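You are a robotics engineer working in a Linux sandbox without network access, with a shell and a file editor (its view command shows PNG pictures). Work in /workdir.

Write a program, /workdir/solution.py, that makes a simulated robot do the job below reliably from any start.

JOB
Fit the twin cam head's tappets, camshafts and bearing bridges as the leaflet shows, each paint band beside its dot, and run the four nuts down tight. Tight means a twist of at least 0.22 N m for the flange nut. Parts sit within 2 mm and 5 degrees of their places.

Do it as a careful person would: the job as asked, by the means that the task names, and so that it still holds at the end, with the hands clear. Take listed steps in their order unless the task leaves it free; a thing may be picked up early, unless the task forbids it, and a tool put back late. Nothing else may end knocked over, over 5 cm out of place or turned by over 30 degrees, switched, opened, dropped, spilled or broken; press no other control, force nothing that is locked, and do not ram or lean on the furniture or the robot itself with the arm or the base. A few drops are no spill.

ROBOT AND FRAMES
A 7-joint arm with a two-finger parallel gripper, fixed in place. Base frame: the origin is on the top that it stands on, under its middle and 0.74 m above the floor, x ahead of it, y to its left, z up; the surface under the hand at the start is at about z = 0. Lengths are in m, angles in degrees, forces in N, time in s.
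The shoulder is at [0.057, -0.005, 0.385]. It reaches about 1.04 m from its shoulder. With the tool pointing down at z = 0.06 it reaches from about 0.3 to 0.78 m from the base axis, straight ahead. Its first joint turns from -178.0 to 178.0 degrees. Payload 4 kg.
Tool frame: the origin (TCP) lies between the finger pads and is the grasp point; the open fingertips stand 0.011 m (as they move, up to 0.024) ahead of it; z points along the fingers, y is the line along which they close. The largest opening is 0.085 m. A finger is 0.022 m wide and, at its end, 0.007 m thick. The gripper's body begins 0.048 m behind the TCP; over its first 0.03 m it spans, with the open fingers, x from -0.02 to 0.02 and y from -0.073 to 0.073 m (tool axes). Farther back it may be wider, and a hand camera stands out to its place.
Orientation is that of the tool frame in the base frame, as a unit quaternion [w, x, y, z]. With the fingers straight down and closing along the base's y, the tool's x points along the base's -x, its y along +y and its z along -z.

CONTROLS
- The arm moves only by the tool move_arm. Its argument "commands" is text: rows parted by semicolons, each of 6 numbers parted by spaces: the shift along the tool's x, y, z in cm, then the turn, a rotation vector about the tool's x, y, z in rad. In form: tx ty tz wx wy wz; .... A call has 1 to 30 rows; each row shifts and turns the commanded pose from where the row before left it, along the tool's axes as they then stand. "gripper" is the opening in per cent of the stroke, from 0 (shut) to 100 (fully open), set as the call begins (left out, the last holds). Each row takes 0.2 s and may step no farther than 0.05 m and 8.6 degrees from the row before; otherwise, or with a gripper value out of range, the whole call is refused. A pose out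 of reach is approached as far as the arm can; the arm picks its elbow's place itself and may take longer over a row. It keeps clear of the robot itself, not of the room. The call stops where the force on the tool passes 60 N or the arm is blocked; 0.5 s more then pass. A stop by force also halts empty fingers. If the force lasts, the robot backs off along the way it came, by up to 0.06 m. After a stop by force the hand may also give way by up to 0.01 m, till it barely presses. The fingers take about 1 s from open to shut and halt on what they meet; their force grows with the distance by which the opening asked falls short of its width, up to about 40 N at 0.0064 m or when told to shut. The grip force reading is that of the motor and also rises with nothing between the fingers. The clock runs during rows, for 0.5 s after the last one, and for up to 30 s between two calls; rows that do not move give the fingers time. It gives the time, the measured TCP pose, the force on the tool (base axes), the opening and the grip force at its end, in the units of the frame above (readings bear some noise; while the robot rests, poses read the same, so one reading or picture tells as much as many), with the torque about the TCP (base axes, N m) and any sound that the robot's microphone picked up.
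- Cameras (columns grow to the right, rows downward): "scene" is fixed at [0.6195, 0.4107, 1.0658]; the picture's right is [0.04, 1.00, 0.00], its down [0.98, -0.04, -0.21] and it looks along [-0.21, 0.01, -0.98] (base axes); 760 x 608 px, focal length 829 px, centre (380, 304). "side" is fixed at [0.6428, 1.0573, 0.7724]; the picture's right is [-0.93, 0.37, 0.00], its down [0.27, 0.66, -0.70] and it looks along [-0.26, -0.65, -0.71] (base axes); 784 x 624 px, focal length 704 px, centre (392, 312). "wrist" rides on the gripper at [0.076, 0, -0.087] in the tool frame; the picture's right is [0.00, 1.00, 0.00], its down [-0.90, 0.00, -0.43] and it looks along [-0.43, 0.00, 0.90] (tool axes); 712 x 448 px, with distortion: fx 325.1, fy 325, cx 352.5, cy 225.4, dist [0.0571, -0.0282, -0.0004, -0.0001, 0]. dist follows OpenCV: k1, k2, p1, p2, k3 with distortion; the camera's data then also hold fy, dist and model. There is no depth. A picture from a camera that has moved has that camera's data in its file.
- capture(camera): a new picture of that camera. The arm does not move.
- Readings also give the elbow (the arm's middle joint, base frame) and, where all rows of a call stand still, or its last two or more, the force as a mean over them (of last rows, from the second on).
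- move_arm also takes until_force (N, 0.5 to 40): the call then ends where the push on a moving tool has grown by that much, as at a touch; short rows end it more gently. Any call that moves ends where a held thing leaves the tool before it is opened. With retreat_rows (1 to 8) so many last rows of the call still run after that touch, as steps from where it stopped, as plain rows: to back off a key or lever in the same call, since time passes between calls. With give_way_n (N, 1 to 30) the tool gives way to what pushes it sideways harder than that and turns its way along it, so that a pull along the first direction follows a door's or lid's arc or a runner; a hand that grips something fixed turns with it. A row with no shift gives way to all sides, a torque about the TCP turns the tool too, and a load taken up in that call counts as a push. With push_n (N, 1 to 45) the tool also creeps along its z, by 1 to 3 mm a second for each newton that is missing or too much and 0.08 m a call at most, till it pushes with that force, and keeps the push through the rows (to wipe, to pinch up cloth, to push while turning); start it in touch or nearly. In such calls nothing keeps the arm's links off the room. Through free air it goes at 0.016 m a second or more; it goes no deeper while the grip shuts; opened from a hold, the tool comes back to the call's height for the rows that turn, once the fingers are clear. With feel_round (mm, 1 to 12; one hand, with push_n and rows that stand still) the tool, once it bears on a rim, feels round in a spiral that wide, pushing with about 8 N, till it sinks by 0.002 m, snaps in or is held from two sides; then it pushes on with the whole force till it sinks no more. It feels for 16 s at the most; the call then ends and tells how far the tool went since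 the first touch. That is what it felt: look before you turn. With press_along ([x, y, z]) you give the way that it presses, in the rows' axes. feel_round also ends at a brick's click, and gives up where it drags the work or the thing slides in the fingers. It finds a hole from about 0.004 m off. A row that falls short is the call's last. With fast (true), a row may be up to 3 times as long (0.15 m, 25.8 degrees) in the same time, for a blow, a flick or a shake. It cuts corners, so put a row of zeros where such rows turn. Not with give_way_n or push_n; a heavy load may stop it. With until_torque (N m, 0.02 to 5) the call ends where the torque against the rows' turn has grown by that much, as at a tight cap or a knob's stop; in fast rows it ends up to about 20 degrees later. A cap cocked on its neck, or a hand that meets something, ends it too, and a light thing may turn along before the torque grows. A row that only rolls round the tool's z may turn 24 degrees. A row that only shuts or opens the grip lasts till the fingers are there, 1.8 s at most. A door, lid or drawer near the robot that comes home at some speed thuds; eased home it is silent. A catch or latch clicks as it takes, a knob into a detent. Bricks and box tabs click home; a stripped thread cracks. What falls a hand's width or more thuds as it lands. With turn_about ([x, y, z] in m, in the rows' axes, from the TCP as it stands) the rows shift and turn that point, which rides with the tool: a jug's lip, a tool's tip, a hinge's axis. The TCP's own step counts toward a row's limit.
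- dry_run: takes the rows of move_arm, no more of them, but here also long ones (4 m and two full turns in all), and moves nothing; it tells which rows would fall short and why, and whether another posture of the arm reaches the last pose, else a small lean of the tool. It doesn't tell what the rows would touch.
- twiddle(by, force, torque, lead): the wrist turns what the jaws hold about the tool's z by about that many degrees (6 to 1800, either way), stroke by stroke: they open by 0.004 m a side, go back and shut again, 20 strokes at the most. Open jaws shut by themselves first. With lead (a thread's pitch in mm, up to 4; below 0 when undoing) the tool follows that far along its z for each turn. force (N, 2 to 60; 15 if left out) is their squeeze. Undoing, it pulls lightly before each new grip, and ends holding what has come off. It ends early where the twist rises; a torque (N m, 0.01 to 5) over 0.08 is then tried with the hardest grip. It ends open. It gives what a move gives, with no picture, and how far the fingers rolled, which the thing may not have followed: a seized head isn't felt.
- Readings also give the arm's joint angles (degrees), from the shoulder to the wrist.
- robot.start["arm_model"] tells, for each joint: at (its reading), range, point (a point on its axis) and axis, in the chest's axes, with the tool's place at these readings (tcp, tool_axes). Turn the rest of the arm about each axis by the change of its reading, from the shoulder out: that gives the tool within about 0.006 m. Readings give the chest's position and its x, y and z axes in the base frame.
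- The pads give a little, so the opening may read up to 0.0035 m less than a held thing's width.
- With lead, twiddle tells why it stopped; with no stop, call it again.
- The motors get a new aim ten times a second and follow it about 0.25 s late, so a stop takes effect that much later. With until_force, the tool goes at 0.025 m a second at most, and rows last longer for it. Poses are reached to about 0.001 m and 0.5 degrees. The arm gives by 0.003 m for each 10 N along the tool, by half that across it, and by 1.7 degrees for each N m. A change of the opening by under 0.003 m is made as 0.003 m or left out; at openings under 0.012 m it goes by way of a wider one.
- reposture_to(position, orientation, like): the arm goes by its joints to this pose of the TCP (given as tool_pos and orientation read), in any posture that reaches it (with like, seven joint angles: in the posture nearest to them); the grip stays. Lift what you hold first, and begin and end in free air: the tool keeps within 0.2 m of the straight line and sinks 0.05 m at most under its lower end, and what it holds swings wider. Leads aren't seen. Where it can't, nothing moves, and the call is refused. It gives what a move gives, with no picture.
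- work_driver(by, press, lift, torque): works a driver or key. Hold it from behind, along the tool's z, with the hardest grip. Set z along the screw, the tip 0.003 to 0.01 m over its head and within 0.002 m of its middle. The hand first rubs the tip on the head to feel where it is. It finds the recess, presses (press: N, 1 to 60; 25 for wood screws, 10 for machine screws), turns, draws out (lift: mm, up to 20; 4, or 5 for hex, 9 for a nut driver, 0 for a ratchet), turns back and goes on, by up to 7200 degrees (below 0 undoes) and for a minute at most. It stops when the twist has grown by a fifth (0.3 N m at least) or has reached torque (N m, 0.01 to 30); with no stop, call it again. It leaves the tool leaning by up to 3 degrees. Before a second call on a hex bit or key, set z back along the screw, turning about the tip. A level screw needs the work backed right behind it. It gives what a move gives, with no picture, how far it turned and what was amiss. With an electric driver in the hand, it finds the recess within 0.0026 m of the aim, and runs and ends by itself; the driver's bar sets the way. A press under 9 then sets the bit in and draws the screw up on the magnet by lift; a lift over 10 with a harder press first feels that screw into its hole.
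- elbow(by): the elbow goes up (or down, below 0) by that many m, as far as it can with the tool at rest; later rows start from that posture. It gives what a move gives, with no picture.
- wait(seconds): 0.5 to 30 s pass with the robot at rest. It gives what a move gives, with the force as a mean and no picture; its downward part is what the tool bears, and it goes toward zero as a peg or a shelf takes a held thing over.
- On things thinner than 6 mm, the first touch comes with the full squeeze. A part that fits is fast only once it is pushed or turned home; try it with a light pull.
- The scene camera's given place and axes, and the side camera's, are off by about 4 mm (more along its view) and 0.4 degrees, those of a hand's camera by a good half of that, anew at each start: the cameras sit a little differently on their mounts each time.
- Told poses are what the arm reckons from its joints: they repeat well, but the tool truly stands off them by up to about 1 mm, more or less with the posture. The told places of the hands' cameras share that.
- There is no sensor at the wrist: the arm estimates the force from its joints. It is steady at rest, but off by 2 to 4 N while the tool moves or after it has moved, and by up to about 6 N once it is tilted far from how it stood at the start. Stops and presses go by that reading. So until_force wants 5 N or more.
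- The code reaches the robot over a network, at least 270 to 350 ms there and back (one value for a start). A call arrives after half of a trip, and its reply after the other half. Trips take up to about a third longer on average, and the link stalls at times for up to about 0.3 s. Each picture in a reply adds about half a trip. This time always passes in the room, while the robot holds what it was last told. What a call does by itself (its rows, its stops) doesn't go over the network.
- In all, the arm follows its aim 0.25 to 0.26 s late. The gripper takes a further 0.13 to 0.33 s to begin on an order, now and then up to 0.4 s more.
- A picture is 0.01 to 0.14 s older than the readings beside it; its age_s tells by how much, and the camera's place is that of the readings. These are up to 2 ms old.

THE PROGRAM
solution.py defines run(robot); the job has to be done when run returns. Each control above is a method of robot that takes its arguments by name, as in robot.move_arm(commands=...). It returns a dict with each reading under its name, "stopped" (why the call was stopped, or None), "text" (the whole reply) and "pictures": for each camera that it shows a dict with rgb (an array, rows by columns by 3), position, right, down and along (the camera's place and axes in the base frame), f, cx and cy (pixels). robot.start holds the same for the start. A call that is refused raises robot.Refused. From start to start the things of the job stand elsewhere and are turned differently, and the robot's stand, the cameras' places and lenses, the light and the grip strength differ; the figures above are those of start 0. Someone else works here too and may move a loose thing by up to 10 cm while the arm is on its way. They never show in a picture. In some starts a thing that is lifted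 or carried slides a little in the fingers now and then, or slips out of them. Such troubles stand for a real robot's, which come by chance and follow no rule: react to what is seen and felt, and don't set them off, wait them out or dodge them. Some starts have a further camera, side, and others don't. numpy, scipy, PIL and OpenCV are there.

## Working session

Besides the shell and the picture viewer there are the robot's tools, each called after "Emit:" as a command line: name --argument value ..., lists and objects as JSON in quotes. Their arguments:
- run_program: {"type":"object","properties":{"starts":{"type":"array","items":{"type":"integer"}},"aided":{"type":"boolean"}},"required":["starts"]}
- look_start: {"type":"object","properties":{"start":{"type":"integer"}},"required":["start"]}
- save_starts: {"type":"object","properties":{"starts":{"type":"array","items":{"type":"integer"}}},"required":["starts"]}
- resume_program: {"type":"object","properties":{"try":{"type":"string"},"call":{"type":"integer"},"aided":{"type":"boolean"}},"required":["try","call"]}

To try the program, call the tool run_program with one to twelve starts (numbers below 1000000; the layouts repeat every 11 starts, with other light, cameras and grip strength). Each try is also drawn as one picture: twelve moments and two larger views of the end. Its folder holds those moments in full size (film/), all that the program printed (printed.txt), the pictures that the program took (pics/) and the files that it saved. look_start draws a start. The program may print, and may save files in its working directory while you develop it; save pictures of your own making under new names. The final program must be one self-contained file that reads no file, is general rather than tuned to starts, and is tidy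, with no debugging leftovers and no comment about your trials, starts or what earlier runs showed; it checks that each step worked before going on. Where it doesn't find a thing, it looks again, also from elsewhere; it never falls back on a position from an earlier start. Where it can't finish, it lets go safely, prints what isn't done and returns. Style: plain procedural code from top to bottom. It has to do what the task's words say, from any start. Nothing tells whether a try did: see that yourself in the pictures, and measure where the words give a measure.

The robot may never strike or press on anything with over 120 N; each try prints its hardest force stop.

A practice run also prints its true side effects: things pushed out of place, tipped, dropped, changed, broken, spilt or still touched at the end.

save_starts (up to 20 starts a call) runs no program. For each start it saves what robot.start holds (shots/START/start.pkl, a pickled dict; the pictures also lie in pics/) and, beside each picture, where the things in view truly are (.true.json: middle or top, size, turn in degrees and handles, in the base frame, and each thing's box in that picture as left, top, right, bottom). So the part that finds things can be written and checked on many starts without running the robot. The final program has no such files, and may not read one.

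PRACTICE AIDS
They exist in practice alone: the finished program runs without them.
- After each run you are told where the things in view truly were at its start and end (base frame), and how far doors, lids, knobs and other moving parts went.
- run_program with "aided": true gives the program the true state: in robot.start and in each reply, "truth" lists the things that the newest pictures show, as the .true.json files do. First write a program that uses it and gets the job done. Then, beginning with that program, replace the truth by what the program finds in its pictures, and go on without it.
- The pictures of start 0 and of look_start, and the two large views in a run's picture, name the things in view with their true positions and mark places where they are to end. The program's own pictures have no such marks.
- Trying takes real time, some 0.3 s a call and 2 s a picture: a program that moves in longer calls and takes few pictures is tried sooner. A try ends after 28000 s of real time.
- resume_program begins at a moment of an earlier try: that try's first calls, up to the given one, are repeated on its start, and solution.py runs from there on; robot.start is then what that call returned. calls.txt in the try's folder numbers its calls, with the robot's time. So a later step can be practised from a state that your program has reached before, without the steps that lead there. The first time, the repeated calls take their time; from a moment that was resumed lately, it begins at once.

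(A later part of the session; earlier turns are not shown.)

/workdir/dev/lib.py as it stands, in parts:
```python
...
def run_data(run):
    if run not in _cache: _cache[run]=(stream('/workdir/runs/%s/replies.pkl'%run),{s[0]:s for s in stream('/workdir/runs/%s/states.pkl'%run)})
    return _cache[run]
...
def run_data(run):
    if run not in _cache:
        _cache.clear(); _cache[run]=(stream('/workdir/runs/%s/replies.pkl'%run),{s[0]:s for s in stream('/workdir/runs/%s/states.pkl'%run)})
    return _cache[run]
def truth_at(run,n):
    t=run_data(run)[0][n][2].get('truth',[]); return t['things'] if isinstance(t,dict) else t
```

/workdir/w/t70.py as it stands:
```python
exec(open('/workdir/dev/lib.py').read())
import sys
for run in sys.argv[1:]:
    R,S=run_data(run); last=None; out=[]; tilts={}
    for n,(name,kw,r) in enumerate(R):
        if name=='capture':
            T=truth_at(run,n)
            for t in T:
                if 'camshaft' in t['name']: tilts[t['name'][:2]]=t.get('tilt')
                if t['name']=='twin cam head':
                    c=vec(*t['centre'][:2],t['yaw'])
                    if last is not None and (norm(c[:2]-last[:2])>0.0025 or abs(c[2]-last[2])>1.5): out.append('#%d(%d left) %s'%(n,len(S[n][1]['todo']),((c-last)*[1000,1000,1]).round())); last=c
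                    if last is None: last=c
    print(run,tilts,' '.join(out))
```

```bash
cd /workdir && python3 w/t70.py 022_start28 2>&1 | fold -w 200; grep -n "#5[3-9][0-9] " runs/022_start28/log.txt | cut -c1-170 | grep -v " 2r <" | head -70
```

```text
022_start28 {'in': 1, 'ex': 1} #360(4 left) [2. 2. 0.] #424(3 left) [3. 1. 0.] #436(3 left) [3. 2. 1.] #474(3 left) [2. 2. 1.] #486(3 left) [3. 2. 1.] #536(2 left) [ 2.  2. -1.] #548(2 left) [ 3.  3. 
-1.] #570(2 left) [ 3.  2. -2.] #592(2 left) [ 3.  3. -1.] #617(1 left) [ 3.  3. -2.] #654(1 left) [2. 2. 0.] #682(1 left) [ 3.  2. -1.]
898:    #534 t951.7 1r <[286.7 501.8 137.9] y116.4 l[-0.2  0.1]> e[-0.1  0.   0.1] F[-0.5  1.  -0.1] T0.01 g21.2/0 j7 40 gap=0.021 
899:    #535 t953.9 5r <[287.  501.8 142.4] y176.4 l[-0.1  0.3]> e[ 0.2  0.  -0.4] F[-1.  -0.2  1.4] T-0.08 g21.2/0 j7 83  
900:    #536 pic wrist settle[-1.9  0.7 -0.2] e[-0.1  0.  -0. ]
903:    #537 t955.5 1r <[288.1 503.4 138.2] y176.4 l[-0.1  0.3]> e[1.5 0.  0.9] F[-0.3 -1.   0.6] T0.03 g21.2/0 j7 83  
904:    #538 t957.2 1r <[288.2 502.7 137.5] y176.4 l[0.3 0. ]> e[ 1.6 -0.7  0.2] F[-2.5 -1.  -0.2] T0.11 g12.9/28 j7 83 gap=0 
905:    #539 t962.2 20r <[287.7 506.7 137. ] y-104.6 l[-0.5 -0.2]> e[1.1 3.3 0.7] F[-0.7  2.8  0.5] T-0.07 g12.9/28 j7 -136 until_torque=0.22 
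906:    #540 t964.1 1r <[287.7 506.7 137. ] y-104.7 l[-0.5 -0.2]> e[1.1 3.3 0.7] F[ 0.3 -1.3  0.3] T-0.06 g21.2/0 j7 -136 gap=0.021 
907:    #541 t969.7 22r <[288.1 502.3 142.2] y-163.9 l[-0.1 -0.1]> e[ 1.5 -1.1  0.9] F[-0.3  0.  -0.3] T-0.06 g21.2/0 j7 105  
908:    #542 pic wrist settle[-1.4 -0.2 -0.4] e[ 0.  -0.6  0.2]
911:    #543 t971.3 1r <[290.1 505.4 135.5] y-164.1 l[-0.1  0. ]> e[ 1.  -0.3 -0.9] F[-1.3  0.1  0.2] T-0.01 g21.2/0 j7 105  
912:    #544 t972.8 1r <[290.1 505.6 136. ] y-164.3 l[-0.1 -0.1]> e[ 1.  -0.1 -0.4] F[-1.6 -0.4  0.5] T-0.05 g12.9/28 j7 105 gap=0 
913:    #545 t979.1 22r <[290.  509.4 135.5] y-104.4 l[-0.6 -0.1]> e[0.9 3.7 0.1] F[-2.   3.5  0.2] T-0.01 g12.9/28 j7 -137 until_torque=0.22 
914:    #546 t981.0 1r <[290.  509.6 135.5] y-104.7 l[-0.5 -0.1]> e[0.9 3.9 0.1] F[-2.3 -0.6  0. ] T-0.03 g21.2/0 j7 -137 gap=0.021 
915:    #547 t986.5 22r <[290.3 505.7 140.2] y-164.0 l[-0.2  0.1]> e[ 1.2 -0.  -0.2] F[-0.6 -0.4 -0.7] T-0.13 g21.2/0 j7 104  
916:    #548 pic wrist settle[-1.5 -0.2  0.4] e[-0.2 -0.1  0.1]
919:    #549 t988.1 1r <[292.2 508.5 135.2] y-164.3 l[-0.2  0.1]> e[ 0.7  0.  -0.1] F[-0.9 -1.2  0.3] T-0.09 g21.2/0 j7 104  
920:    #550 t989.6 1r <[292.2 508.5 135.4] y-164.3 l[-0.2  0.1]> e[0.7 0.  0.1] F[-0.7 -0.7  0.7] T-0.09 g12.9/28 j7 104 gap=0 
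921:    #551 t996.3 22r <[292.6 512.2 134.8] y-104.5 l[-0.5 -0.1]> e[1.1 3.7 0.5] F[-1.6  5.1  0.3] T0.03 g12.9/28 j7 -135 until_torque=0.22 
922:    #552 t998.2 1r <[292.6 512.1 134.8] y-104.7 l[-0.5 -0.1]> e[1.1 3.6 0.5] F[-0.9 -1.8  0. ] T-0.06 g21.2/0 j7 -136 gap=0.021 
923:    #553 t1003.6 22r <[292.9 508.  139. ] y-164.3 l[-0.  -0.1]> e[ 1.4 -0.5 -0.3] F[-0.3 -0.3  0.9] T0.03 g21.2/0 j7 105  
924:    #554 pic wrist settle[-1.5  0.7  0. ] e[-0.1  0.1 -0.2]
927:    #555 t1005.3 1r <[294.5 511.7 134.7] y-164.8 l[ 0.1 -0. ]> e[-0.1  0.4  0.4] F[-0.4 -1.5  1.3] T-0.01 g21.2/0 j7 105  
928:    #556 t1006.8 1r <[295.7 511.6 134.7] y-164.8 l[ 0.1 -0. ]> e[1.1 0.3 0.4] F[-1.2 -0.5  1.1] T-0.16 g12.9/28 j7 105 gap=0 
929:    #557 t1009.2 21r <[296.  510.4 134.4] y151.0 l[0.1 0.3]> e[ 1.4 -0.9  1.1] F[-0.9 -1.   1.4] T-0.14 g12.9/27 j7 69 until_torque=0.22 stopped in row 5: the torque 
940:    #568 t1023.1 1r <[295.4 510.2 134.4] y111.2 l[-0.3  0.2]> e[-0.6 -0.2  0. ] F[-0.1 -0.6  0.8] T-0.16 g21.2/0 j7 36 gap=0.021 
941:    #569 t1025.9 9r <[295.9 510.3 140.3] y-128.4 l[-0.  -0.1]> e[-0.1 -0.1  0.9] F[-2.2 -2.   1.5] T-0.08 g21.2/0 j7 130  
942:    #570 pic wrist settle[-0.3 -1.1 -0.3] e[-0. -0.  0.]
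945:    #571 t1027.5 1r <[296.4 513.9 133.8] y-129.2 l[ 0.1 -0. ]> e[-0.   0.6 -0.2] F[-1.1 -0.5  0.4] T0.08 g21.2/0 j7 130  
946:    #572 t1028.9 1r <[296.3 513.7 133.8] y-129.2 tilt180 to0> e[-0.1  0.4 -0.2] F[-1.1 -0.1  0.7] T0.09 g12.9/28 j7 130 gap=0 
947:    #573 t1034.9 24r <[297.  516.9 132.7] y-104.8 l[-0.2 -0. ]> e[ 0.6  3.6 -0.3] F[-1.7  3.8  1.3] T-0.08 g12.9/28 j7 -137 until_torque=0.22 
948:    #574 t1036.8 1r <[297.  516.9 132.6] y-105.0 l[-0.2  0.1]> e[ 0.6  3.6 -0.4] F[-2.2 -0.5  1.4] T-0.04 g21.2/0 j7 -138 gap=0.021 
949:    #575 t1042.3 21r <[296.5 513.6 137.3] y-164.5 l[0.  0.1]> e[ 0.1  0.3 -0.7] F[-0.6 -0.5  1.1] T-0.06 g21.2/0 j7 102  
950:    #576 pic wrist settle[-0.7 -0.2 -0.2] e[-0.2  0.  -0.4]
953:    #577 t1044.0 1r <[300.3 515.9 132.5] y-165.2 l[0.1 0.2]> e[ 0.7  0.  -0.4] F[-0.4 -0.8  0.5] T-0.12 g21.2/0 j7 101  
954:    #578 t1045.6 1r <[299.9 515.8 132.8] y-165.3 l[0.  0.2]> e[ 0.3 -0.1 -0.1] F[-0.3 -1.2  0.5] T-0.14 g12.9/27 j7 101 gap=0 
955:    #579 t1050.9 21r <[298.2 517.8 131.9] y3.4 l[-0.5 -0.1]> e[-1.4  1.9  0. ] F[-2.3 -0.5  0.9] T-0.15 g12.9/28 j7 -52 until_torque=0.22 stopped in row 15: the torqu
966:    #590 t1064.9 1r <[298.3 517.6 132. ] y-36.6 l[ 0.  -0.5]> e[ 0.1 -0.2  0.1] F[-0.7 -0.8 -0.1] T0.09 g21.2/0 j7 -85 gap=0.021 
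967:    #591 t1069.5 17r <[298.1 518.3 137.8] y-156.3 l[0.4 0. ]> e[-0.1  0.5  0.9] F[-0.6 -0.6  0. ] T-0.11 g21.2/0 j7 106  
968:    #592 pic wrist settle[-0.6 -0.7 -0.9] e[-0. -0. -0.]
971:    #593 t1071.2 1r <[302.3 518.1 131.4] y-156.1 l[-0.1 -0.1]> e[ 0.3 -0.5 -0.6] F[-1.1 -0.8  1.5] T-0.09 g21.2/0 j7 107  
972:    #594 t1072.7 1r <[302.2 518.3 131.8] y-156.1 l[-0.1 -0.1]> e[ 0.2 -0.3 -0.2] F[-1.1  0.   1.1] T-0.07 g12.9/27 j7 106 gap=0 
973:    #595 t1076.5 22r <[301.8 517.9 131.1] y76.9 l[-0.   0.3]> e[-0.2 -0.7  0.1] F[-2.8 -0.6 -0.1] T0.01 g12.9/28 j7 7 until_torque=0.22 stopped in row 11: the torque 
```

```bash
cd /workdir && cat > w/t71.py <<'E'
exec(open('/workdir/dev/lib.py').read())
import sys
run=sys.argv[1]; R,S=run_data(run)
print([ (j['at'],j['range']) for j in R[0][2]['arm_model']['joints']] if 'joints' in R[0][2]['arm_model'] else R[0][2]['arm_model'])
for n in range(int(sys.argv[2]),int(sys.argv[3])):
    name,kw,r=R[n]
    if name=='move_arm':
        print(n,len(kw['commands'].split(';')),np.array(r['tool_pos'])*1000,r['joint angles'],r['elbow'],kw['commands'][:120] if len(sys.argv)>4 else '')
E
python3 w/t71.py 022_start28 537 556 1; python3 - <<'E'
exec(open('/workdir/dev/lib.py').read())
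R,S=run_data('022_start28')
print(R[539][1]); print(R[539][2]['text']); print(R[557][2]['text'])
E
```

```text
{'at': [62.85, 21.18, -6.79, 93.99, 2.88, 65.08, 109.94], 'range': [[-175.0, 175.0], [-126.0, 126.0], [-175.0, 175.0], [2.0, 145.0], [-175.0, 175.0], [-117.0, 117.0], [-175.0, 175.0]], 'point': [[0.06, 0.0, -0.1283], [0.0648, -0.0025, 0.0], [0.1051, 0.0623, 0.1962], [0.1339, 0.1322, 0.3926], [0.1915, 0.3123, 0.3048], [0.2237, 0.4028, 0.26], [0.2238, 0.4024, 0.0925]], 'axis': [[0.0, 0.0, 1.0], [-0.8898, 0.4563, 0.0], [-0.1649, -0.3215, -0.9324], [-0.9339, 0.355, 0.0427], [-0.305, -0.8533, 0.4229], [-0.9421, 0.3353, -0.0029], [-0.0021, 0.0026, 1.0]], 'slides': [False, False, False, False, False, False, False], 'tcp': [0.2242, 0.402, -0.0495], 'tool_axes': [[-1.0, -0.006, -0.0021], [-0.006, 1.0, -0.0026], [0.0021, -0.0026, -1.0]]}
537 1 [288.6 504.3 138.9] [45.7, 56.4, -38.2, 81.0, 38.5, 56.3, 83.2] [0.308, 0.2439, 0.6211] -0.142418 0.102381 0.485220 -0.005804 0.001694 -0.004257
538 1 [288.7 503.6 138.2] [45.1, 56.3, -38.4, 81.5, 38.4, 55.7, 83.4] [0.31, 0.2422, 0.6211] 0.000000 0.000000 0.000000 0.000000 0.000000 0.000000
539 20 [288.2 507.6 137.7] [91.3, 57.7, 49.2, 83.7, -47.8, 60.4, -135.9] [0.0601, 0.358, 0.6062] 0.000000 0.000000 0.100000 0.000000 0.000000 0.000000; 0.000000 0.000000 0.000000 0.000000 0.000000 0.258033; 0.000000 0
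540 1 [288.2 507.6 137.7] [91.3, 57.7, 49.1, 83.7, -47.7, 60.4, -136.1] [0.0601, 0.358, 0.6062] 0.000000 0.000000 0.000000 0.000000 0.000000 0.000000
541 22 [288.6 503.2 142.9] [46.7, 54.7, -35.2, 81.8, 35.3, 54.5, 104.9] [0.299, 0.2439, 0.6309] 0.000000 0.000000 -0.500000 0.000000 0.000000 0.000000; 0.000000 0.000000 0.000000 0.000000 0.000000 -0.249333; 0.000000
543 1 [290.8 506.3 136.2] [47.0, 55.6, -34.8, 81.0, 35.4, 54.4, 104.9] [0.2998, 0.248, 0.6259] -0.320034 0.228166 0.526445 0.000821 0.000990 -0.001365
544 1 [290.8 506.5 136.7] [47.0, 55.5, -34.8, 81.0, 35.4, 54.4, 104.8] [0.2998, 0.248, 0.6259] 0.000000 0.000000 0.000000 0.000000 0.000000 0.000000
545 22 [290.7 510.3 136.2] [90.3, 57.5, 47.5, 83.0, -46.4, 59.6, -136.7] [0.066, 0.3569, 0.6069] 0.000000 0.000000 0.100000 0.000000 0.000000 0.000000; 0.000000 0.000000 0.000000 0.000000 0.000000 0.249531; 0.000000 0
546 1 [290.7 510.5 136.2] [90.3, 57.6, 47.5, 82.8, -46.4, 59.8, -137.2] [0.0661, 0.3578, 0.606] 0.000000 0.000000 0.000000 0.000000 0.000000 0.000000
547 22 [291.  506.6 140.9] [46.5, 55.6, -36.1, 80.8, 36.4, 55.5, 104.4] [0.302, 0.2458, 0.6259] 0.000000 0.000000 -0.500000 0.000000 0.000000 0.000000; 0.000000 0.000000 0.000000 0.000000 0.000000 -0.249333; 0.000000
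549 1 [293.2 509.4 135.9] [46.7, 56.4, -35.8, 80.0, 36.6, 55.4, 104.5] [0.3029, 0.2489, 0.6212] -0.329035 0.199892 0.513469 -0.000470 0.001155 0.000802
550 1 [293.2 509.4 136.1] [46.7, 56.3, -35.8, 80.1, 36.6, 55.4, 104.4] [0.3029, 0.2489, 0.6212] 0.000000 0.000000 0.000000 0.000000 0.000000 0.000000
551 22 [293.6 513.1 135.5] [91.4, 59.3, 50.9, 82.0, -49.4, 61.9, -135.4] [0.0589, 0.3641, 0.596] 0.000000 0.000000 0.100000 0.000000 0.000000 0.000000; 0.000000 0.000000 0.000000 0.000000 0.000000 0.249445; 0.000000 0
552 1 [293.6 513.  135.5] [91.3, 59.3, 50.9, 82.0, -49.4, 62.0, -135.6] [0.0592, 0.3642, 0.595] 0.000000 0.000000 0.000000 0.000000 0.000000 0.000000
553 22 [293.9 508.9 139.7] [46.5, 56.0, -35.9, 79.9, 36.0, 55.7, 104.9] [0.304, 0.2472, 0.6228] 0.000000 0.000000 -0.500000 0.000000 0.000000 0.000000; 0.000000 0.000000 0.000000 0.000000 0.000000 -0.249333; 0.000000
555 1 [295.7 512.5 135.4] [46.8, 56.7, -35.6, 79.0, 36.0, 55.7, 104.7] [0.3041, 0.2499, 0.6189] -0.375656 0.182124 0.489973 0.000491 -0.000229 0.008312
{'commands': '0.000000 0.000000 0.100000 0.000000 0.000000 0.000000; 0.000000 0.000000 0.000000 0.000000 0.000000 0.258033; 0.000000 0.000000 0.000000 0.000000 0.000000 0.258033; 0.000000 0.000000 0.000000 0.000000 0.000000 0.258033; 0.000000 0.000000 0.000000 0.000000 0.000000 0.258033; 0.000000 0.000000 0.000000 0.000000 0.000000 0.258033; 0.000000 0.000000 0.000000 0.000000 0.000000 0.258033; 0.000000 0.000000 0.000000 0.000000 0.000000 0.258033; 0.000000 0.000000 0.000000 0.000000 0.000000 0.258033; 0.000000 0.000000 0.000000 0.000000 0.000000 0.258033; 0.000000 0.000000 0.000000 0.000000 0.000000 0.258033; 0.000000 0.000000 0.000000 0.000000 0.000000 0.258033; 0.000000 0.000000 0.000000 0.000000 0.000000 0.258033; 0.000000 0.000000 0.000000 0.000000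 0.000000 0.258033; 0.000000 0.000000 0.000000 0.000000 0.000000 0.258033; 0.000000 0.000000 0.000000 0.000000 0.000000 0.258033; 0.000000 0.000000 0.000000 0.000000 0.000000 0.258033; 0.000000 0.000000 0.000000 0.000000 0.000000 0.258033; 0.000000 0.000000 0.000000 0.000000 0.000000 0.258033; 0.000000 0.000000 0.000000 0.000000 0.000000 0.258033', 'until_torque': 0.22}
clock: 962.2
tool_pos: [0.2882, 0.5076, 0.1377]
orientation: [0.002, -0.611, 0.791, 0.004]
wrist_force: [-0.7, 2.8, 0.5]
torque: [0.49, 0.05, -0.07]
finger_gap: 0.0129
gripper_force: 28.2
joint angles: [91.3, 57.7, 49.2, 83.7, -47.8, 60.4, -135.9]
elbow: [0.0601, 0.358, 0.6062]
joints allow a turn about the tool's z of: [50.0, -360.0]
chest position: [0.0001, -0.0002, 0.3848]
chest axes: [[1.0, 0.0, 0.0], [0.0, 1.0, -0.0001], [0.0, 0.0001, 1.0]]
clock: 1009.2
tool_pos: [0.2972, 0.5112, 0.1351]
orientation: [-0.001, 0.25, 0.968, -0.002]
wrist_force: [-0.9, -1.0, 1.4]
torque: [0.14, -0.03, -0.14]
finger_gap: 0.0129
gripper_force: 27.3
joint angles: [52.5, 53.7, -23.4, 79.1, 23.8, 52.4, 68.9]
elbow: [0.27, 0.264, 0.6361]
joints allow a turn about the tool's z of: [300.0, -130.0]
chest position: [0.0001, -0.0002, 0.3848]
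chest axes: [[1.0, 0.0, 0.0], [0.0, 1.0, 0.0], [0.0, 0.0, 1.0]]
stopped in row 5: the torque grew by the amount asked; the commanded pose is now the measured one
```

```bash
cd /workdir && cat > w/t72.py <<'E'
exec(open('/workdir/dev/lib.py').read())
import sys
for run in sys.argv[1:]:
    R,S=run_data(run); last=None
    for n,(name,kw,r) in enumerate(R):
        if name=='capture':
            for t in truth_at(run,n):
                if t['name'].startswith('inlet cam'):
                    c=(tuple(np.round(np.array(t['centre'])*500)*2),t.get('tilt'),round(t['yaw']))
                    if c!=last: print(run,n,c)
                    last=c
E
python3 w/t72.py 022_start30 022_start13 022_start40; grep -n "fit_part inlet camshaft" -A32 runs/022_start30/log.txt | cut -c1-200
```

```text
022_start30 1 ((np.float64(-12.0), np.float64(250.0), np.float64(32.0)), 1, 174)
022_start30 237 ((np.float64(216.0), np.float64(340.0), np.float64(156.0)), 1, 79)
022_start30 239 ((np.float64(220.0), np.float64(340.0), np.float64(116.0)), 1, 79)
022_start30 244 ((np.float64(218.0), np.float64(340.0), np.float64(86.0)), 37, 78)
022_start30 449 ((np.float64(218.0), np.float64(340.0), np.float64(86.0)), 37, 79)
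022_start30 455 ((np.float64(220.0), np.float64(340.0), np.float64(86.0)), 37, 79)
022_start30 461 ((np.float64(220.0), np.float64(338.0), np.float64(86.0)), 37, 79)
022_start30 508 ((np.float64(220.0), np.float64(338.0), np.float64(86.0)), 37, 78)
022_start13 1 ((np.float64(36.0), np.float64(264.0), np.float64(32.0)), 1, 172)
022_start13 200 ((np.float64(328.0), np.float64(284.0), np.float64(156.0)), 1, 169)
022_start13 202 ((np.float64(328.0), np.float64(286.0), np.float64(116.0)), 1, 169)
022_start13 207 ((np.float64(330.0), np.float64(286.0), np.float64(86.0)), 23, 169)
022_start13 315 ((np.float64(330.0), np.float64(288.0), np.float64(86.0)), 23, 169)
022_start13 339 ((np.float64(332.0), np.float64(288.0), np.float64(86.0)), 23, 169)
022_start13 345 ((np.float64(332.0), np.float64(288.0), np.float64(86.0)), 22, 169)
022_start13 460 ((np.float64(332.0), np.float64(290.0), np.float64(86.0)), 22, 168)
022_start13 466 ((np.float64(334.0), np.float64(292.0), np.float64(86.0)), 22, 168)
022_start13 484 ((np.float64(336.0), np.float64(292.0), np.float64(86.0)), 22, 167)
022_start13 539 ((np.float64(336.0), np.float64(294.0), np.float64(86.0)), 22, 167)
022_start13 573 ((np.float64(336.0), np.float64(296.0), np.float64(86.0)), 22, 167)
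022_start40 1 ((np.float64(-24.0), np.float64(272.0), np.float64(32.0)), 1, -177)
022_start40 199 ((np.float64(284.0), np.float64(306.0), np.float64(164.0)), 1, -107)
022_start40 201 ((np.float64(284.0), np.float64(308.0), np.float64(116.0)), 1, -107)
022_start40 206 ((np.float64(284.0), np.float64(306.0), np.float64(86.0)), 12, -107)
022_start40 314 ((np.float64(284.0), np.float64(306.0), np.float64(86.0)), 13, -107)
022_start40 453 ((np.float64(284.0), np.float64(306.0), np.float64(86.0)), 14, -107)
358:> fit_part inlet camshaft <[ 0. 28. 86.] y0.0>
359-  #182 t301.7 1r <[600.8 312.8 253.6] y-88.4 l[0.2 0.3]> e[ 0.4 -0.3  0.1] F[ 0.9 -0.3 -0.4] T0.03 g27.6/0 j7 -128 gap=0.028 
360-  #183 dry would fall short: row 5 (row 5: the arm would meet the robot's body; short by 0.135 m and 
361-  #184 dry would fall short: row 3 (row 3: the arm would meet the robot's body; short by 0.046 m and 
362-  #185 dry would fall short: row 3 (row 3: the arm would meet the robot's body; short by 0.05 m and 0
363-  #186 dry would fall short: row 5 (row 5: the arm would meet the robot's body; short by 0.049 m and 
364-  #187 dry would fall short: row 4, 5 (row 4: the arm would meet the robot's body; short by 0.023 m a
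365-  #188 dry would fall short: row 5 (row 5: the arm would meet the robot's body; short by 0.053 m and 
366-  #189 dry would fall short: row 3 (row 3: the arm would meet the robot's body; short by 0.038 m and 
367-  #190 dry would fall short: row 3 (row 3: the arm would meet the robot's body; short by 0.042 m and 
368-  #191 dry would fall short: row 3 (row 3: the arm would meet the robot's body; short by 0.054 m and 
369-  #192 dry would fall short: row 5 (row 5: the arm would meet the robot's body; short by 0.045 m and 
370-  #193 dry would fall short: row 4, 5 (row 4: the arm would meet the robot's body; short by 0.024 m a
371-  #194 dry would fall short: row 3 (row 3: the arm would meet the robot's body; short by 0.046 m and 
372-  #195 dry would fall short: row 5 (row 5: the arm would meet the robot's body; short by 0.053 m and 
373-  #196 dry would fall short: row 4, 5 (row 4: the arm would meet the robot's body; short by 0.06 m an
374-  #197 dry would fall short: row 5 (row 5: the arm would meet the robot's body; short by 0.038 m and 
375-  #198 dry would fall short: row 5 (row 5: the arm would meet the robot's body; short by 0.046 m and 
376-  #199 dry would fall short: row 3 (row 3: the arm would meet the robot's body; short by 0.055 m and 
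377-  #200 dry would fall short: row 5 (row 5: the arm would meet the robot's body; short by 0.127 m and 
378-  #201 dry would fall short: row 4, 5 (row 4: the arm would meet the robot's body; short by 0.033 m a
379-  #202 dry would fall short: row 5 (row 5: the arm would meet the robot's body; short by 0.054 m and 
380-  #203 dry would fall short: row 3 (row 3: the arm would meet the robot's body; short by 0.038 m and 
381-  #204 dry would fall short: row 4, 5 (row 4: the arm would meet the robot's body; short by 0.064 m a
382-  #205 dry would fall short: row 5 (row 5: the arm would meet the robot's body; short by 0.048 m and 
383-  #206 dry would fall short: row 3 (row 3: the arm would meet the robot's body; short by 0.038 m and 
384-  #207 dry would fall short: row 4, 5 (row 4: the arm would meet the robot's body; short by 0.012 m a
385-  #208 dry would fall short: row 4, 5 (row 4: the arm would meet the robot's body; short by 0.034 m a
386-  #209 dry would fall short: row 5 (row 5: the arm would meet the robot's body; short by 0.041 m and 
387-  #210 dry would fall short: row 4, 5 (row 4: the arm would meet the robot's body; short by 0.089 m a
388-  #211 dry would fall short: row 3 (row 3: the arm would meet the robot's body; short by 0.031 m and 
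389-  #212 dry would fall short: row 5 (row 5: the arm would meet the robot's body; short by 0.045 m and 
390-  #213 dry would fall short: row 4, 5 (row 4: the arm would meet the robot's body; short by 0.043 m a
```

```bash
cd /workdir && for r in 30 13 40; do grep -A100 "fit_part inlet camshaft" runs/022_start$r/log.txt | grep -v " dry " | sed -n '1,/fit_part exhaust/p' | cut -c1-200; done
```

```text
> fit_part inlet camshaft <[ 0. 28. 86.] y0.0>
  #182 t301.7 1r <[600.8 312.8 253.6] y-88.4 l[0.2 0.3]> e[ 0.4 -0.3  0.1] F[ 0.9 -0.3 -0.4] T0.03 g27.6/0 j7 -128 gap=0.028 
  < plan_for  {grip=<[ 6.8 -6.1 15.8] y179.4 l[ -2.9 -21. ]> take=<[ -5.2 250.1  32. ] y174.2> put=<[ 0. 28. 86.] y0.0>}
  > pick {inlet camshaft <[ -5.2 250.1  32. ] y174.2> n187 s0.99 m0.53 d[-0.6 -1.3 -0. ] [-0.   0.   0.2]} {grip=<[ 6.8 -6.1 15.8] y179.4 l[ -2.9 -21. ]> take=<[ -5.2 250.1  32. ] y174.2> put=<[ 0. 28
    #230 t325.2 17r <[-11.4 257.8 169.6] y-6.2 l[ -2.4 -21.1]> e[-0.1  0.9 -0.4] F[ 2.3 -0.1  0.4] T-0.16 g27.6/0 j7 -132  
    #231 pic wrist settle[ 0.1  0.7 -0.2] e[-0.   0.5 -0.1]
    < fit pick {inlet camshaft <[ -5.6 250.5  32.4] y174.1> n130 s0.97 m0.53 d[ 0.4 -0.3  0.4] [-0.  -0.  -0.1]}
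    #232 t327.2 3r <[-12.  257.   95.6] y-6.3 l[ -2.6 -21.2]> e[-0.3 -0.2 -0.3] F[ 1.4  1.5 -1. ] T-0.03 g27.6/0 j7 -136  
    #233 pic wrist settle[0.8 0.4 0.2] e[0.3 0.  0. ]
    < fit pick {inlet camshaft <[ -5.2 250.4  33.3] y174.2> n241 s0.93 m0.57 d[-0.4  0.1  1.3] [ 0. -0.  0.]}
    #234 t331.0 12r <[-11.5 256.2  47.4] y-6.3 l[ -2.5 -21. ]> e[-0.2 -0.9 -0.4] F[2.2 0.8 0.6] T-0.02 g27.6/0 j7 -138 until_force=7 
    < lower_to  -0.0004278
    #235 t332.7 1r <[-11.3 256.1  47.9] y-6.2 l[ -3.  -21.5]> e[ 0.  -1.   0.1] F[ 1.3 -0.5  0.9] T-0.04 g19.9/40 j7 -137 gap=0 
  < pick  True
  > insert {grip=<[ 6.8 -6.1 15.8] y179.4 l[ -2.9 -21. ]> take=<[ -5.2 250.1  32. ] y174.2> put=<[ 0. 28. 86.] y0.0>}
    #236 t337.1 18r <[224.4 338.7 170.5] y-102.1 l[ -2.6 -21.2]> e[ 0.5 -0.5  0.5] F[ 0.5 -0.9 -4.9] T-0.03 g19.9/39 j7 -150  
    #237 pic wrist settle[-0.1 -0.2 -0.2] e[ 0.2 -0.3  0.2]
    < fit measure_held {inlet camshaft <[217.3 333.5 155.3] y78.5> n48 s0.89 m0.57 d[0.3 0.9 0.9] [-0.   0.2 -0. ]}
    < fit track_head {head <[245.7 327.8   0. ] y78.6> n198 s0.88 m0.66 d[-0.2 -0.7  0. ] [ 0. -0.  0.]}
    #238 t339.1 2r <[224.9 338.3 131.1] y-101.8 l[ -2.9 -21.4]> e[-0.4 -0.   0.1] F[ 0.1 -0.6 -3.2] T0.04 g19.9/40 j7 -150  
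    #239 pic wrist settle[ 0.7 -0.2 -0.2] e[ 0.1 -0.1 -0. ]
    < fit track_head {head <[245.4 327.7   0. ] y78.6> n111 s0.78 m0.66 d[-0.1  0.2 -0. ] [-0. -0.  0.]}
    #240 t341.1 3r <[224.1 337.8 120.3] y-101.8 l[ -2.8 -21.6]> e[-1.  -0.5  0.3] F[ 1.1 -0.1 -2.8] T0.12 g19.9/40 j7 -150 until_force=8 
    < lower_to  0.0002662
    #241 t343.0 5r <[224.7 338.5 102.1] y-102.0 l[ -3.  -21.6]> e[-0.4  0.2  0.2] F[ 0.7 -1.2 -4.1] T-0.01 g19.9/40 j7 -149 until_force=8 
    < lower_to  0.0002199
  < insert  True
  #242 t344.4 1r <[224.5 338.4 102.4] y-102.0 l[ -3.  -21.6]> e[-0.6  0.1  0.5] F[-0.8 -1.   0.5] T-0.03 g24.0/0 j7 -150 gap=0.0244 
  #243 t345.9 3r <[225.4 338.5 142.6] y-102.1 l[ -3.  -21.5]> e[0.3 0.2 0.7] F[-0.5  0.3  1.2] T-0.13 g24.0/0 j7 -150  
  > seated inlet camshaft {grip=<[ 6.8 -6.1 15.8] y179.4 l[ -2.9 -21. ]> take=<[ -5.2 250.1  32. ] y174.2> put=<[ 0. 28. 86.] y0.0>}
    #244 pic wrist settle[-0.  -0.1 -0.2] e[0.2 0.1 0.3]
    < fit track_head {head <[245.5 328.    0. ] y78.5> n155 s0.82 m0.71 d[ 0.3 -0.1  0. ] [ 0. -0. -0.]}
    < fit height_over {inlet camshaft <[218.2 333.7  86.8] y78.5> n109 s0.88 m0.65 d[ 0.2 -0.   0.8] [-0. -0.  0.]}
    < height_over  0.0008105
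  < seated  True
< fit_part  True
> fit_part exhaust camshaft <[  0. -28.  86.] y0.0>
> fit_part inlet camshaft <[ 0. 28. 86.] y0.0>
  #182 t307.5 1r <[635.5 299.  253.3] y-91.9 l[-0.2 -0.1]> e[ 0.1 -0.2  0.1] F[-1.3  2.6 -0.9] T-0.09 g28.1/0 j7 -122 gap=0.028 
  < plan_for  {grip=<[ 6.8 -1.6  7.3] y179.7 l[ -3. -12.]> take=<[ 42.9 264.4  32. ] y172.3> put=<[ 0. 28. 86.] y0.0>}
  > pick {inlet camshaft <[ 42.9 264.4  32. ] y172.3> n187 s0.99 m0.58 d[-0.4 -2.  -0. ] [ 0.   0.  -1.7]} {grip=<[ 6.8 -1.6  7.3] y179.7 l[ -3. -12.]> take=<[ 42.9 264.4  32. ] y172.3> put=<[ 0. 28. 
    #193 t315.6 17r <[ 35.8 267.8 171.2] y-8.0 l[ -3.1 -12. ]> e[-0.6  0.9  1.2] F[ 0.8  1.2 -0.7] T-0.02 g28.1/0 j7 -120  
    #194 pic wrist settle[ 0.5 -0.2 -0.1] e[0.  0.3 0.4]
    < fit pick {inlet camshaft <[ 42.9 265.3  32.4] y172.2> n146 s0.97 m0.58 d[ 0.1 -0.9  0.4] [-0.  -0.  -0.1]}
    #195 t317.8 4r <[ 36.1 268.8  87.8] y-8.1 l[ -3.2 -12. ]> e[-0.3  1.   0.5] F[-0.6  0.9 -0.8] T0.06 g28.1/0 j7 -125  
    #196 pic wrist settle[ 0.5  0.1 -0.2] e[0.1 0.5 0.2]
    < fit pick {inlet camshaft <[ 43.2 265.3  33.5] y172.2> n268 s0.96 m0.63 d[-0.3 -0.   1.5] [-0.  0. -0.]}
    #197 t321.7 13r <[ 36.5 268.1  40. ] y-8.1 l[ -3.2 -12. ]> e[-0.3  0.3  0.7] F[-1.7  1.7  0.5] T0.04 g28.1/0 j7 -126 until_force=7 
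    < lower_to  0.0006817
    #198 t323.4 1r <[ 36.5 267.5  40.3] y-8.1 l[ -3.2 -12. ]> e[-0.3 -0.3  1. ] F[-2.   0.   1.1] T0.01 g19.3/37 j7 -126 gap=0 
  < pick  True
  > insert {grip=<[ 6.8 -1.6  7.3] y179.7 l[ -3. -12.]> take=<[ 42.9 264.4  32. ] y172.3> put=<[ 0. 28. 86.] y0.0>}
    #199 t327.2 14r <[330.6 287.9 170.5] y-11.3 l[ -3.2 -12. ]> e[-0.  -0.8  0.5] F[-1.5  1.7 -5.2] T0.04 g19.6/37 j7 -83  
    #200 pic wrist settle[ 0.   0.1 -0.7] e[-0.  -0.3 -0.1]
    < fit measure_held {inlet camshaft <[339.2 285.3 161.1] y169.0> n25 s0.48 m0.43 d[-2.  -0.3 -0.5] [ 0.  -0.1  0. ]}
    < fit measure_held {inlet camshaft <[337.1 284.8 158.3] y169.0> n41 s0.77 m0.54 d[0.  0.6 0.3] [ 0.  0. -0.]}
    < fit track_head {head <[342.8 313.7   0. ] y169.0> n172 s0.84 m0.68 d[-0.2 -0.2 -0. ] [ 0.  -0.   0.1]}
    #201 t329.3 3r <[330.6 289.3 127.4] y-11.3 l[ -3.2 -12. ]> e[-0.5 -0.  -0.1] F[ 0.3  0.6 -3.9] T-0.10 g19.6/37 j7 -85  
    #202 pic wrist settle[0.3 0.  0.5] e[-0.1  0.   0.2]
    < fit track_head {head <[343.  313.7   0. ] y169.1> n118 s0.73 m0.68 d[-0.1  0.  -0. ] [-0. -0.  0.]}
    #203 t331.4 3r <[331.1 289.1 117.3] y-11.3 l[ -3.2 -12. ]> e[-0.  -0.2  0.8] F[-1.3  0.9 -4.6] T-0.02 g19.6/37 j7 -85 until_force=8 
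    < lower_to  0.0007756
    #204 t333.6 6r <[331.3 289.8  99. ] y-11.5 l[ -3.5 -12. ]> e[0.2 0.5 5.7] F[ 0.6  1.5 -3.7] T0.11 g19.6/38 j7 -86 until_force=8 stopped in row 6: the force on the tool changed by as much as was as
    < lower_to  0.005657
  < insert  True
  #205 t335.1 1r <[331.  289.9  99.1] y-11.1 l[ -3.1 -11.7]> e[-0.1  0.6  0.1] F[0.2 0.6 0.4] T-0.15 g23.9/0 j7 -86 gap=0.0238 
  #206 t336.3 2r <[330.9 288.9 139.3] y-11.1 l[ -3.1 -11.6]> e[-0.2 -0.4  0.3] F[-1.2  0.3 -1.6] T-0.30 g23.9/0 j7 -84  
  > seated inlet camshaft {grip=<[ 6.8 -1.6  7.3] y179.7 l[ -3. -12.]> take=<[ 42.9 264.4  32. ] y172.3> put=<[ 0. 28. 86.] y0.0>}
    #207 pic wrist settle[-0.   0.5 -0.1] e[-0.1  0.   0. ]
    < fit track_head {head <[342.6 313.9   0. ] y169.1> n177 s0.82 m0.71 d[ 0.4 -0.2  0. ] [ 0. -0. -0.]}
    < fit height_over {inlet camshaft <[337.1 286.6  86.6] y169.1> n105 s0.83 m0.64 d[ 0.2 -0.1  0.6] [ 0. -0. -0.]}
    < height_over  0.0005848
  < seated  True
< fit_part  True
> fit_part exhaust camshaft <[  0. -28.  86.] y0.0>
> fit_part inlet camshaft <[ 0. 28. 86.] y0.0>
  #183 t311.9 1r <[608.4 314.5 253.6] y-91.5 l[0.2 0.1]> e[0.1 0.4 0.5] F[ 0.8 -0.5 -2.1] T0.11 g27.5/0 j7 -111 gap=0.028 
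  < plan_for  {grip=<[ 6.8 -1.6  7.3] y179.7 l[ -3. -12.]> take=<[-16.5 270.8  32. ] y-177.1> put=<[ 0. 28. 86.] y0.0>}
  > pick {inlet camshaft <[-16.5 270.8  32. ] y-177.1> n186 s0.99 m0.61 d[0.  2.2 0. ] [ 0.  -0.   0.9]} {grip=<[ 6.8 -1.6  7.3] y179.7 l[ -3. -12.]> take=<[-16.5 270.8  32. ] y-177.1> put=<[ 0. 28. 8
    #192 t319.6 17r <[-23.  271.5 169.8] y2.4 l[ -2.8 -12.3]> e[ 0.4 -0.5 -0.2] F[ 0.8  0.5 -0.7] T0.02 g27.5/0 j7 -97  
    #193 pic wrist settle[0.7 0.2 0.2] e[ 0.6 -0.1  0. ]
    < fit pick {inlet camshaft <[-16.6 271.5  32.4] y-177.2> n144 s0.97 m0.60 d[ 0.  -0.7  0.4] [-0. -0. -0.]}
    #194 t321.8 4r <[-22.8 272.8  87. ] y2.3 l[ -2.9 -12.3]> e[ 0.6  0.1 -0.3] F[ 0.7  0.5 -1.1] T-0.07 g27.5/0 j7 -96  
    #195 pic wrist settle[0.1 0.4 0.7] e[0.4 0.3 0.2]
    < fit pick {inlet camshaft <[-16.5 271.6  33.1] y-177.2> n250 s0.90 m0.62 d[-0.1 -0.1  1.1] [-0. -0.  0.]}
    #196 t325.9 13r <[-22.7 273.3  39.7] y2.3 l[ -2.9 -12.3]> e[0.6 0.5 0.4] F[ 1.3 -0.1 -1.1] T0.18 g27.5/0 j7 -96 until_force=7 
    < lower_to  0.000358
    #197 t327.5 1r <[-22.6 272.9  40.1] y2.4 l[ -2.9 -12.3]> e[0.7 0.1 0.8] F[ 1.3 -1.3 -0.9] T0.12 g19.0/37 j7 -96 gap=0 
  < pick  True
  > insert {grip=<[ 6.8 -1.6  7.3] y179.7 l[ -3. -12.]> take=<[-16.5 270.8  32. ] y-177.1> put=<[ 0. 28. 86.] y0.0>}
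    #198 t331.4 15r <[282.2 307.3 170.7] y72.5 l[ -3.  -12.2]> e[0.3 0.6 0.7] F[-0.7 -0.2 -5.7] T0.14 g19.0/37 j7 -20  
    #199 pic wrist settle[-0.1  0.1  0.4] e[0.1 0.3 0.5]
    < fit measure_held {inlet camshaft <[285.3 311.8 163.5] y-107.1> n40 s0.83 m0.54 d[0.9 0.2 0.5] [ 0.  -0.1 -0. ]}
    < fit track_head {head <[257.8 320.8   0. ] y-107.2> n169 s0.85 m0.64 d[-0.2 -0.6  0. ] [ 0. -0.  0.]}
    #200 t333.6 3r <[281.8 308.2 124.1] y72.6 l[ -2.9 -12.3]> e[0.5 0.1 0.5] F[ 0.   0.3 -6.3] T0.14 g19.0/37 j7 -25  
    #201 pic wrist settle[ 0.1 -0.1 -0. ] e[0.4 0.  0.2]
    < fit track_head {head <[258.1 320.8   0. ] y-107.2> n120 s0.75 m0.62 d[-0.1  0.2 -0. ] [-0. -0.  0.]}
    #202 t335.6 3r <[282.  308.3 112.4] y72.5 l[ -3.  -12.2]> e[ 0.4  0.2 -0.2] F[ 1.2 -0.4 -6.3] T0.13 g19.0/38 j7 -26 until_force=8 
    < lower_to  -0.0002403
    #203 t337.5 5r <[282.1 307.6  94. ] y72.6 l[ -3.  -12.3]> e[ 0.5 -0.5  0.6] F[-0.6 -2.5 -2.2] T0.30 g19.0/37 j7 -28 until_force=8 
    < lower_to  0.0006194
  < insert  True
  #204 t339.3 1r <[282.  308.2  93.6] y72.6 l[ -2.9 -12.7]> e[0.4 0.1 0.2] F[ 1.  -0.1 -1.1] T0.12 g24.1/0 j7 -29 gap=0.0235 
  #205 t340.7 3r <[282.3 309.1 133.9] y72.6 l[ -2.7 -12.7]> e[0.7 1.  0.5] F[ 0.4 -1.1 -1.6] T0.00 g24.1/0 j7 -25  
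  > seated inlet camshaft {grip=<[ 6.8 -1.6  7.3] y179.7 l[ -3. -12.]> take=<[-16.5 270.8  32. ] y-177.1> put=<[ 0. 28. 86.] y0.0>}
    #206 pic wrist settle[-0.6 -0.2 -0.7] e[ 0.1  0.4 -0.1]
    < fit track_head {head <[257.9 320.9   0. ] y-107.3> n170 s0.83 m0.67 d[-0.1 -0.2  0. ] [ 0.  -0.  -0.1]}
    < fit height_over {inlet camshaft <[284.7 312.7  86. ] y-107.3> n107 s0.88 m0.66 d[-0.1  0.1 -0. ] [ 0. -0.  0.]}
    < height_over  -1.321e-05
  < seated  True
< fit_part  True
> fit_part exhaust camshaft <[  0. -28.  86.] y0.0>
```

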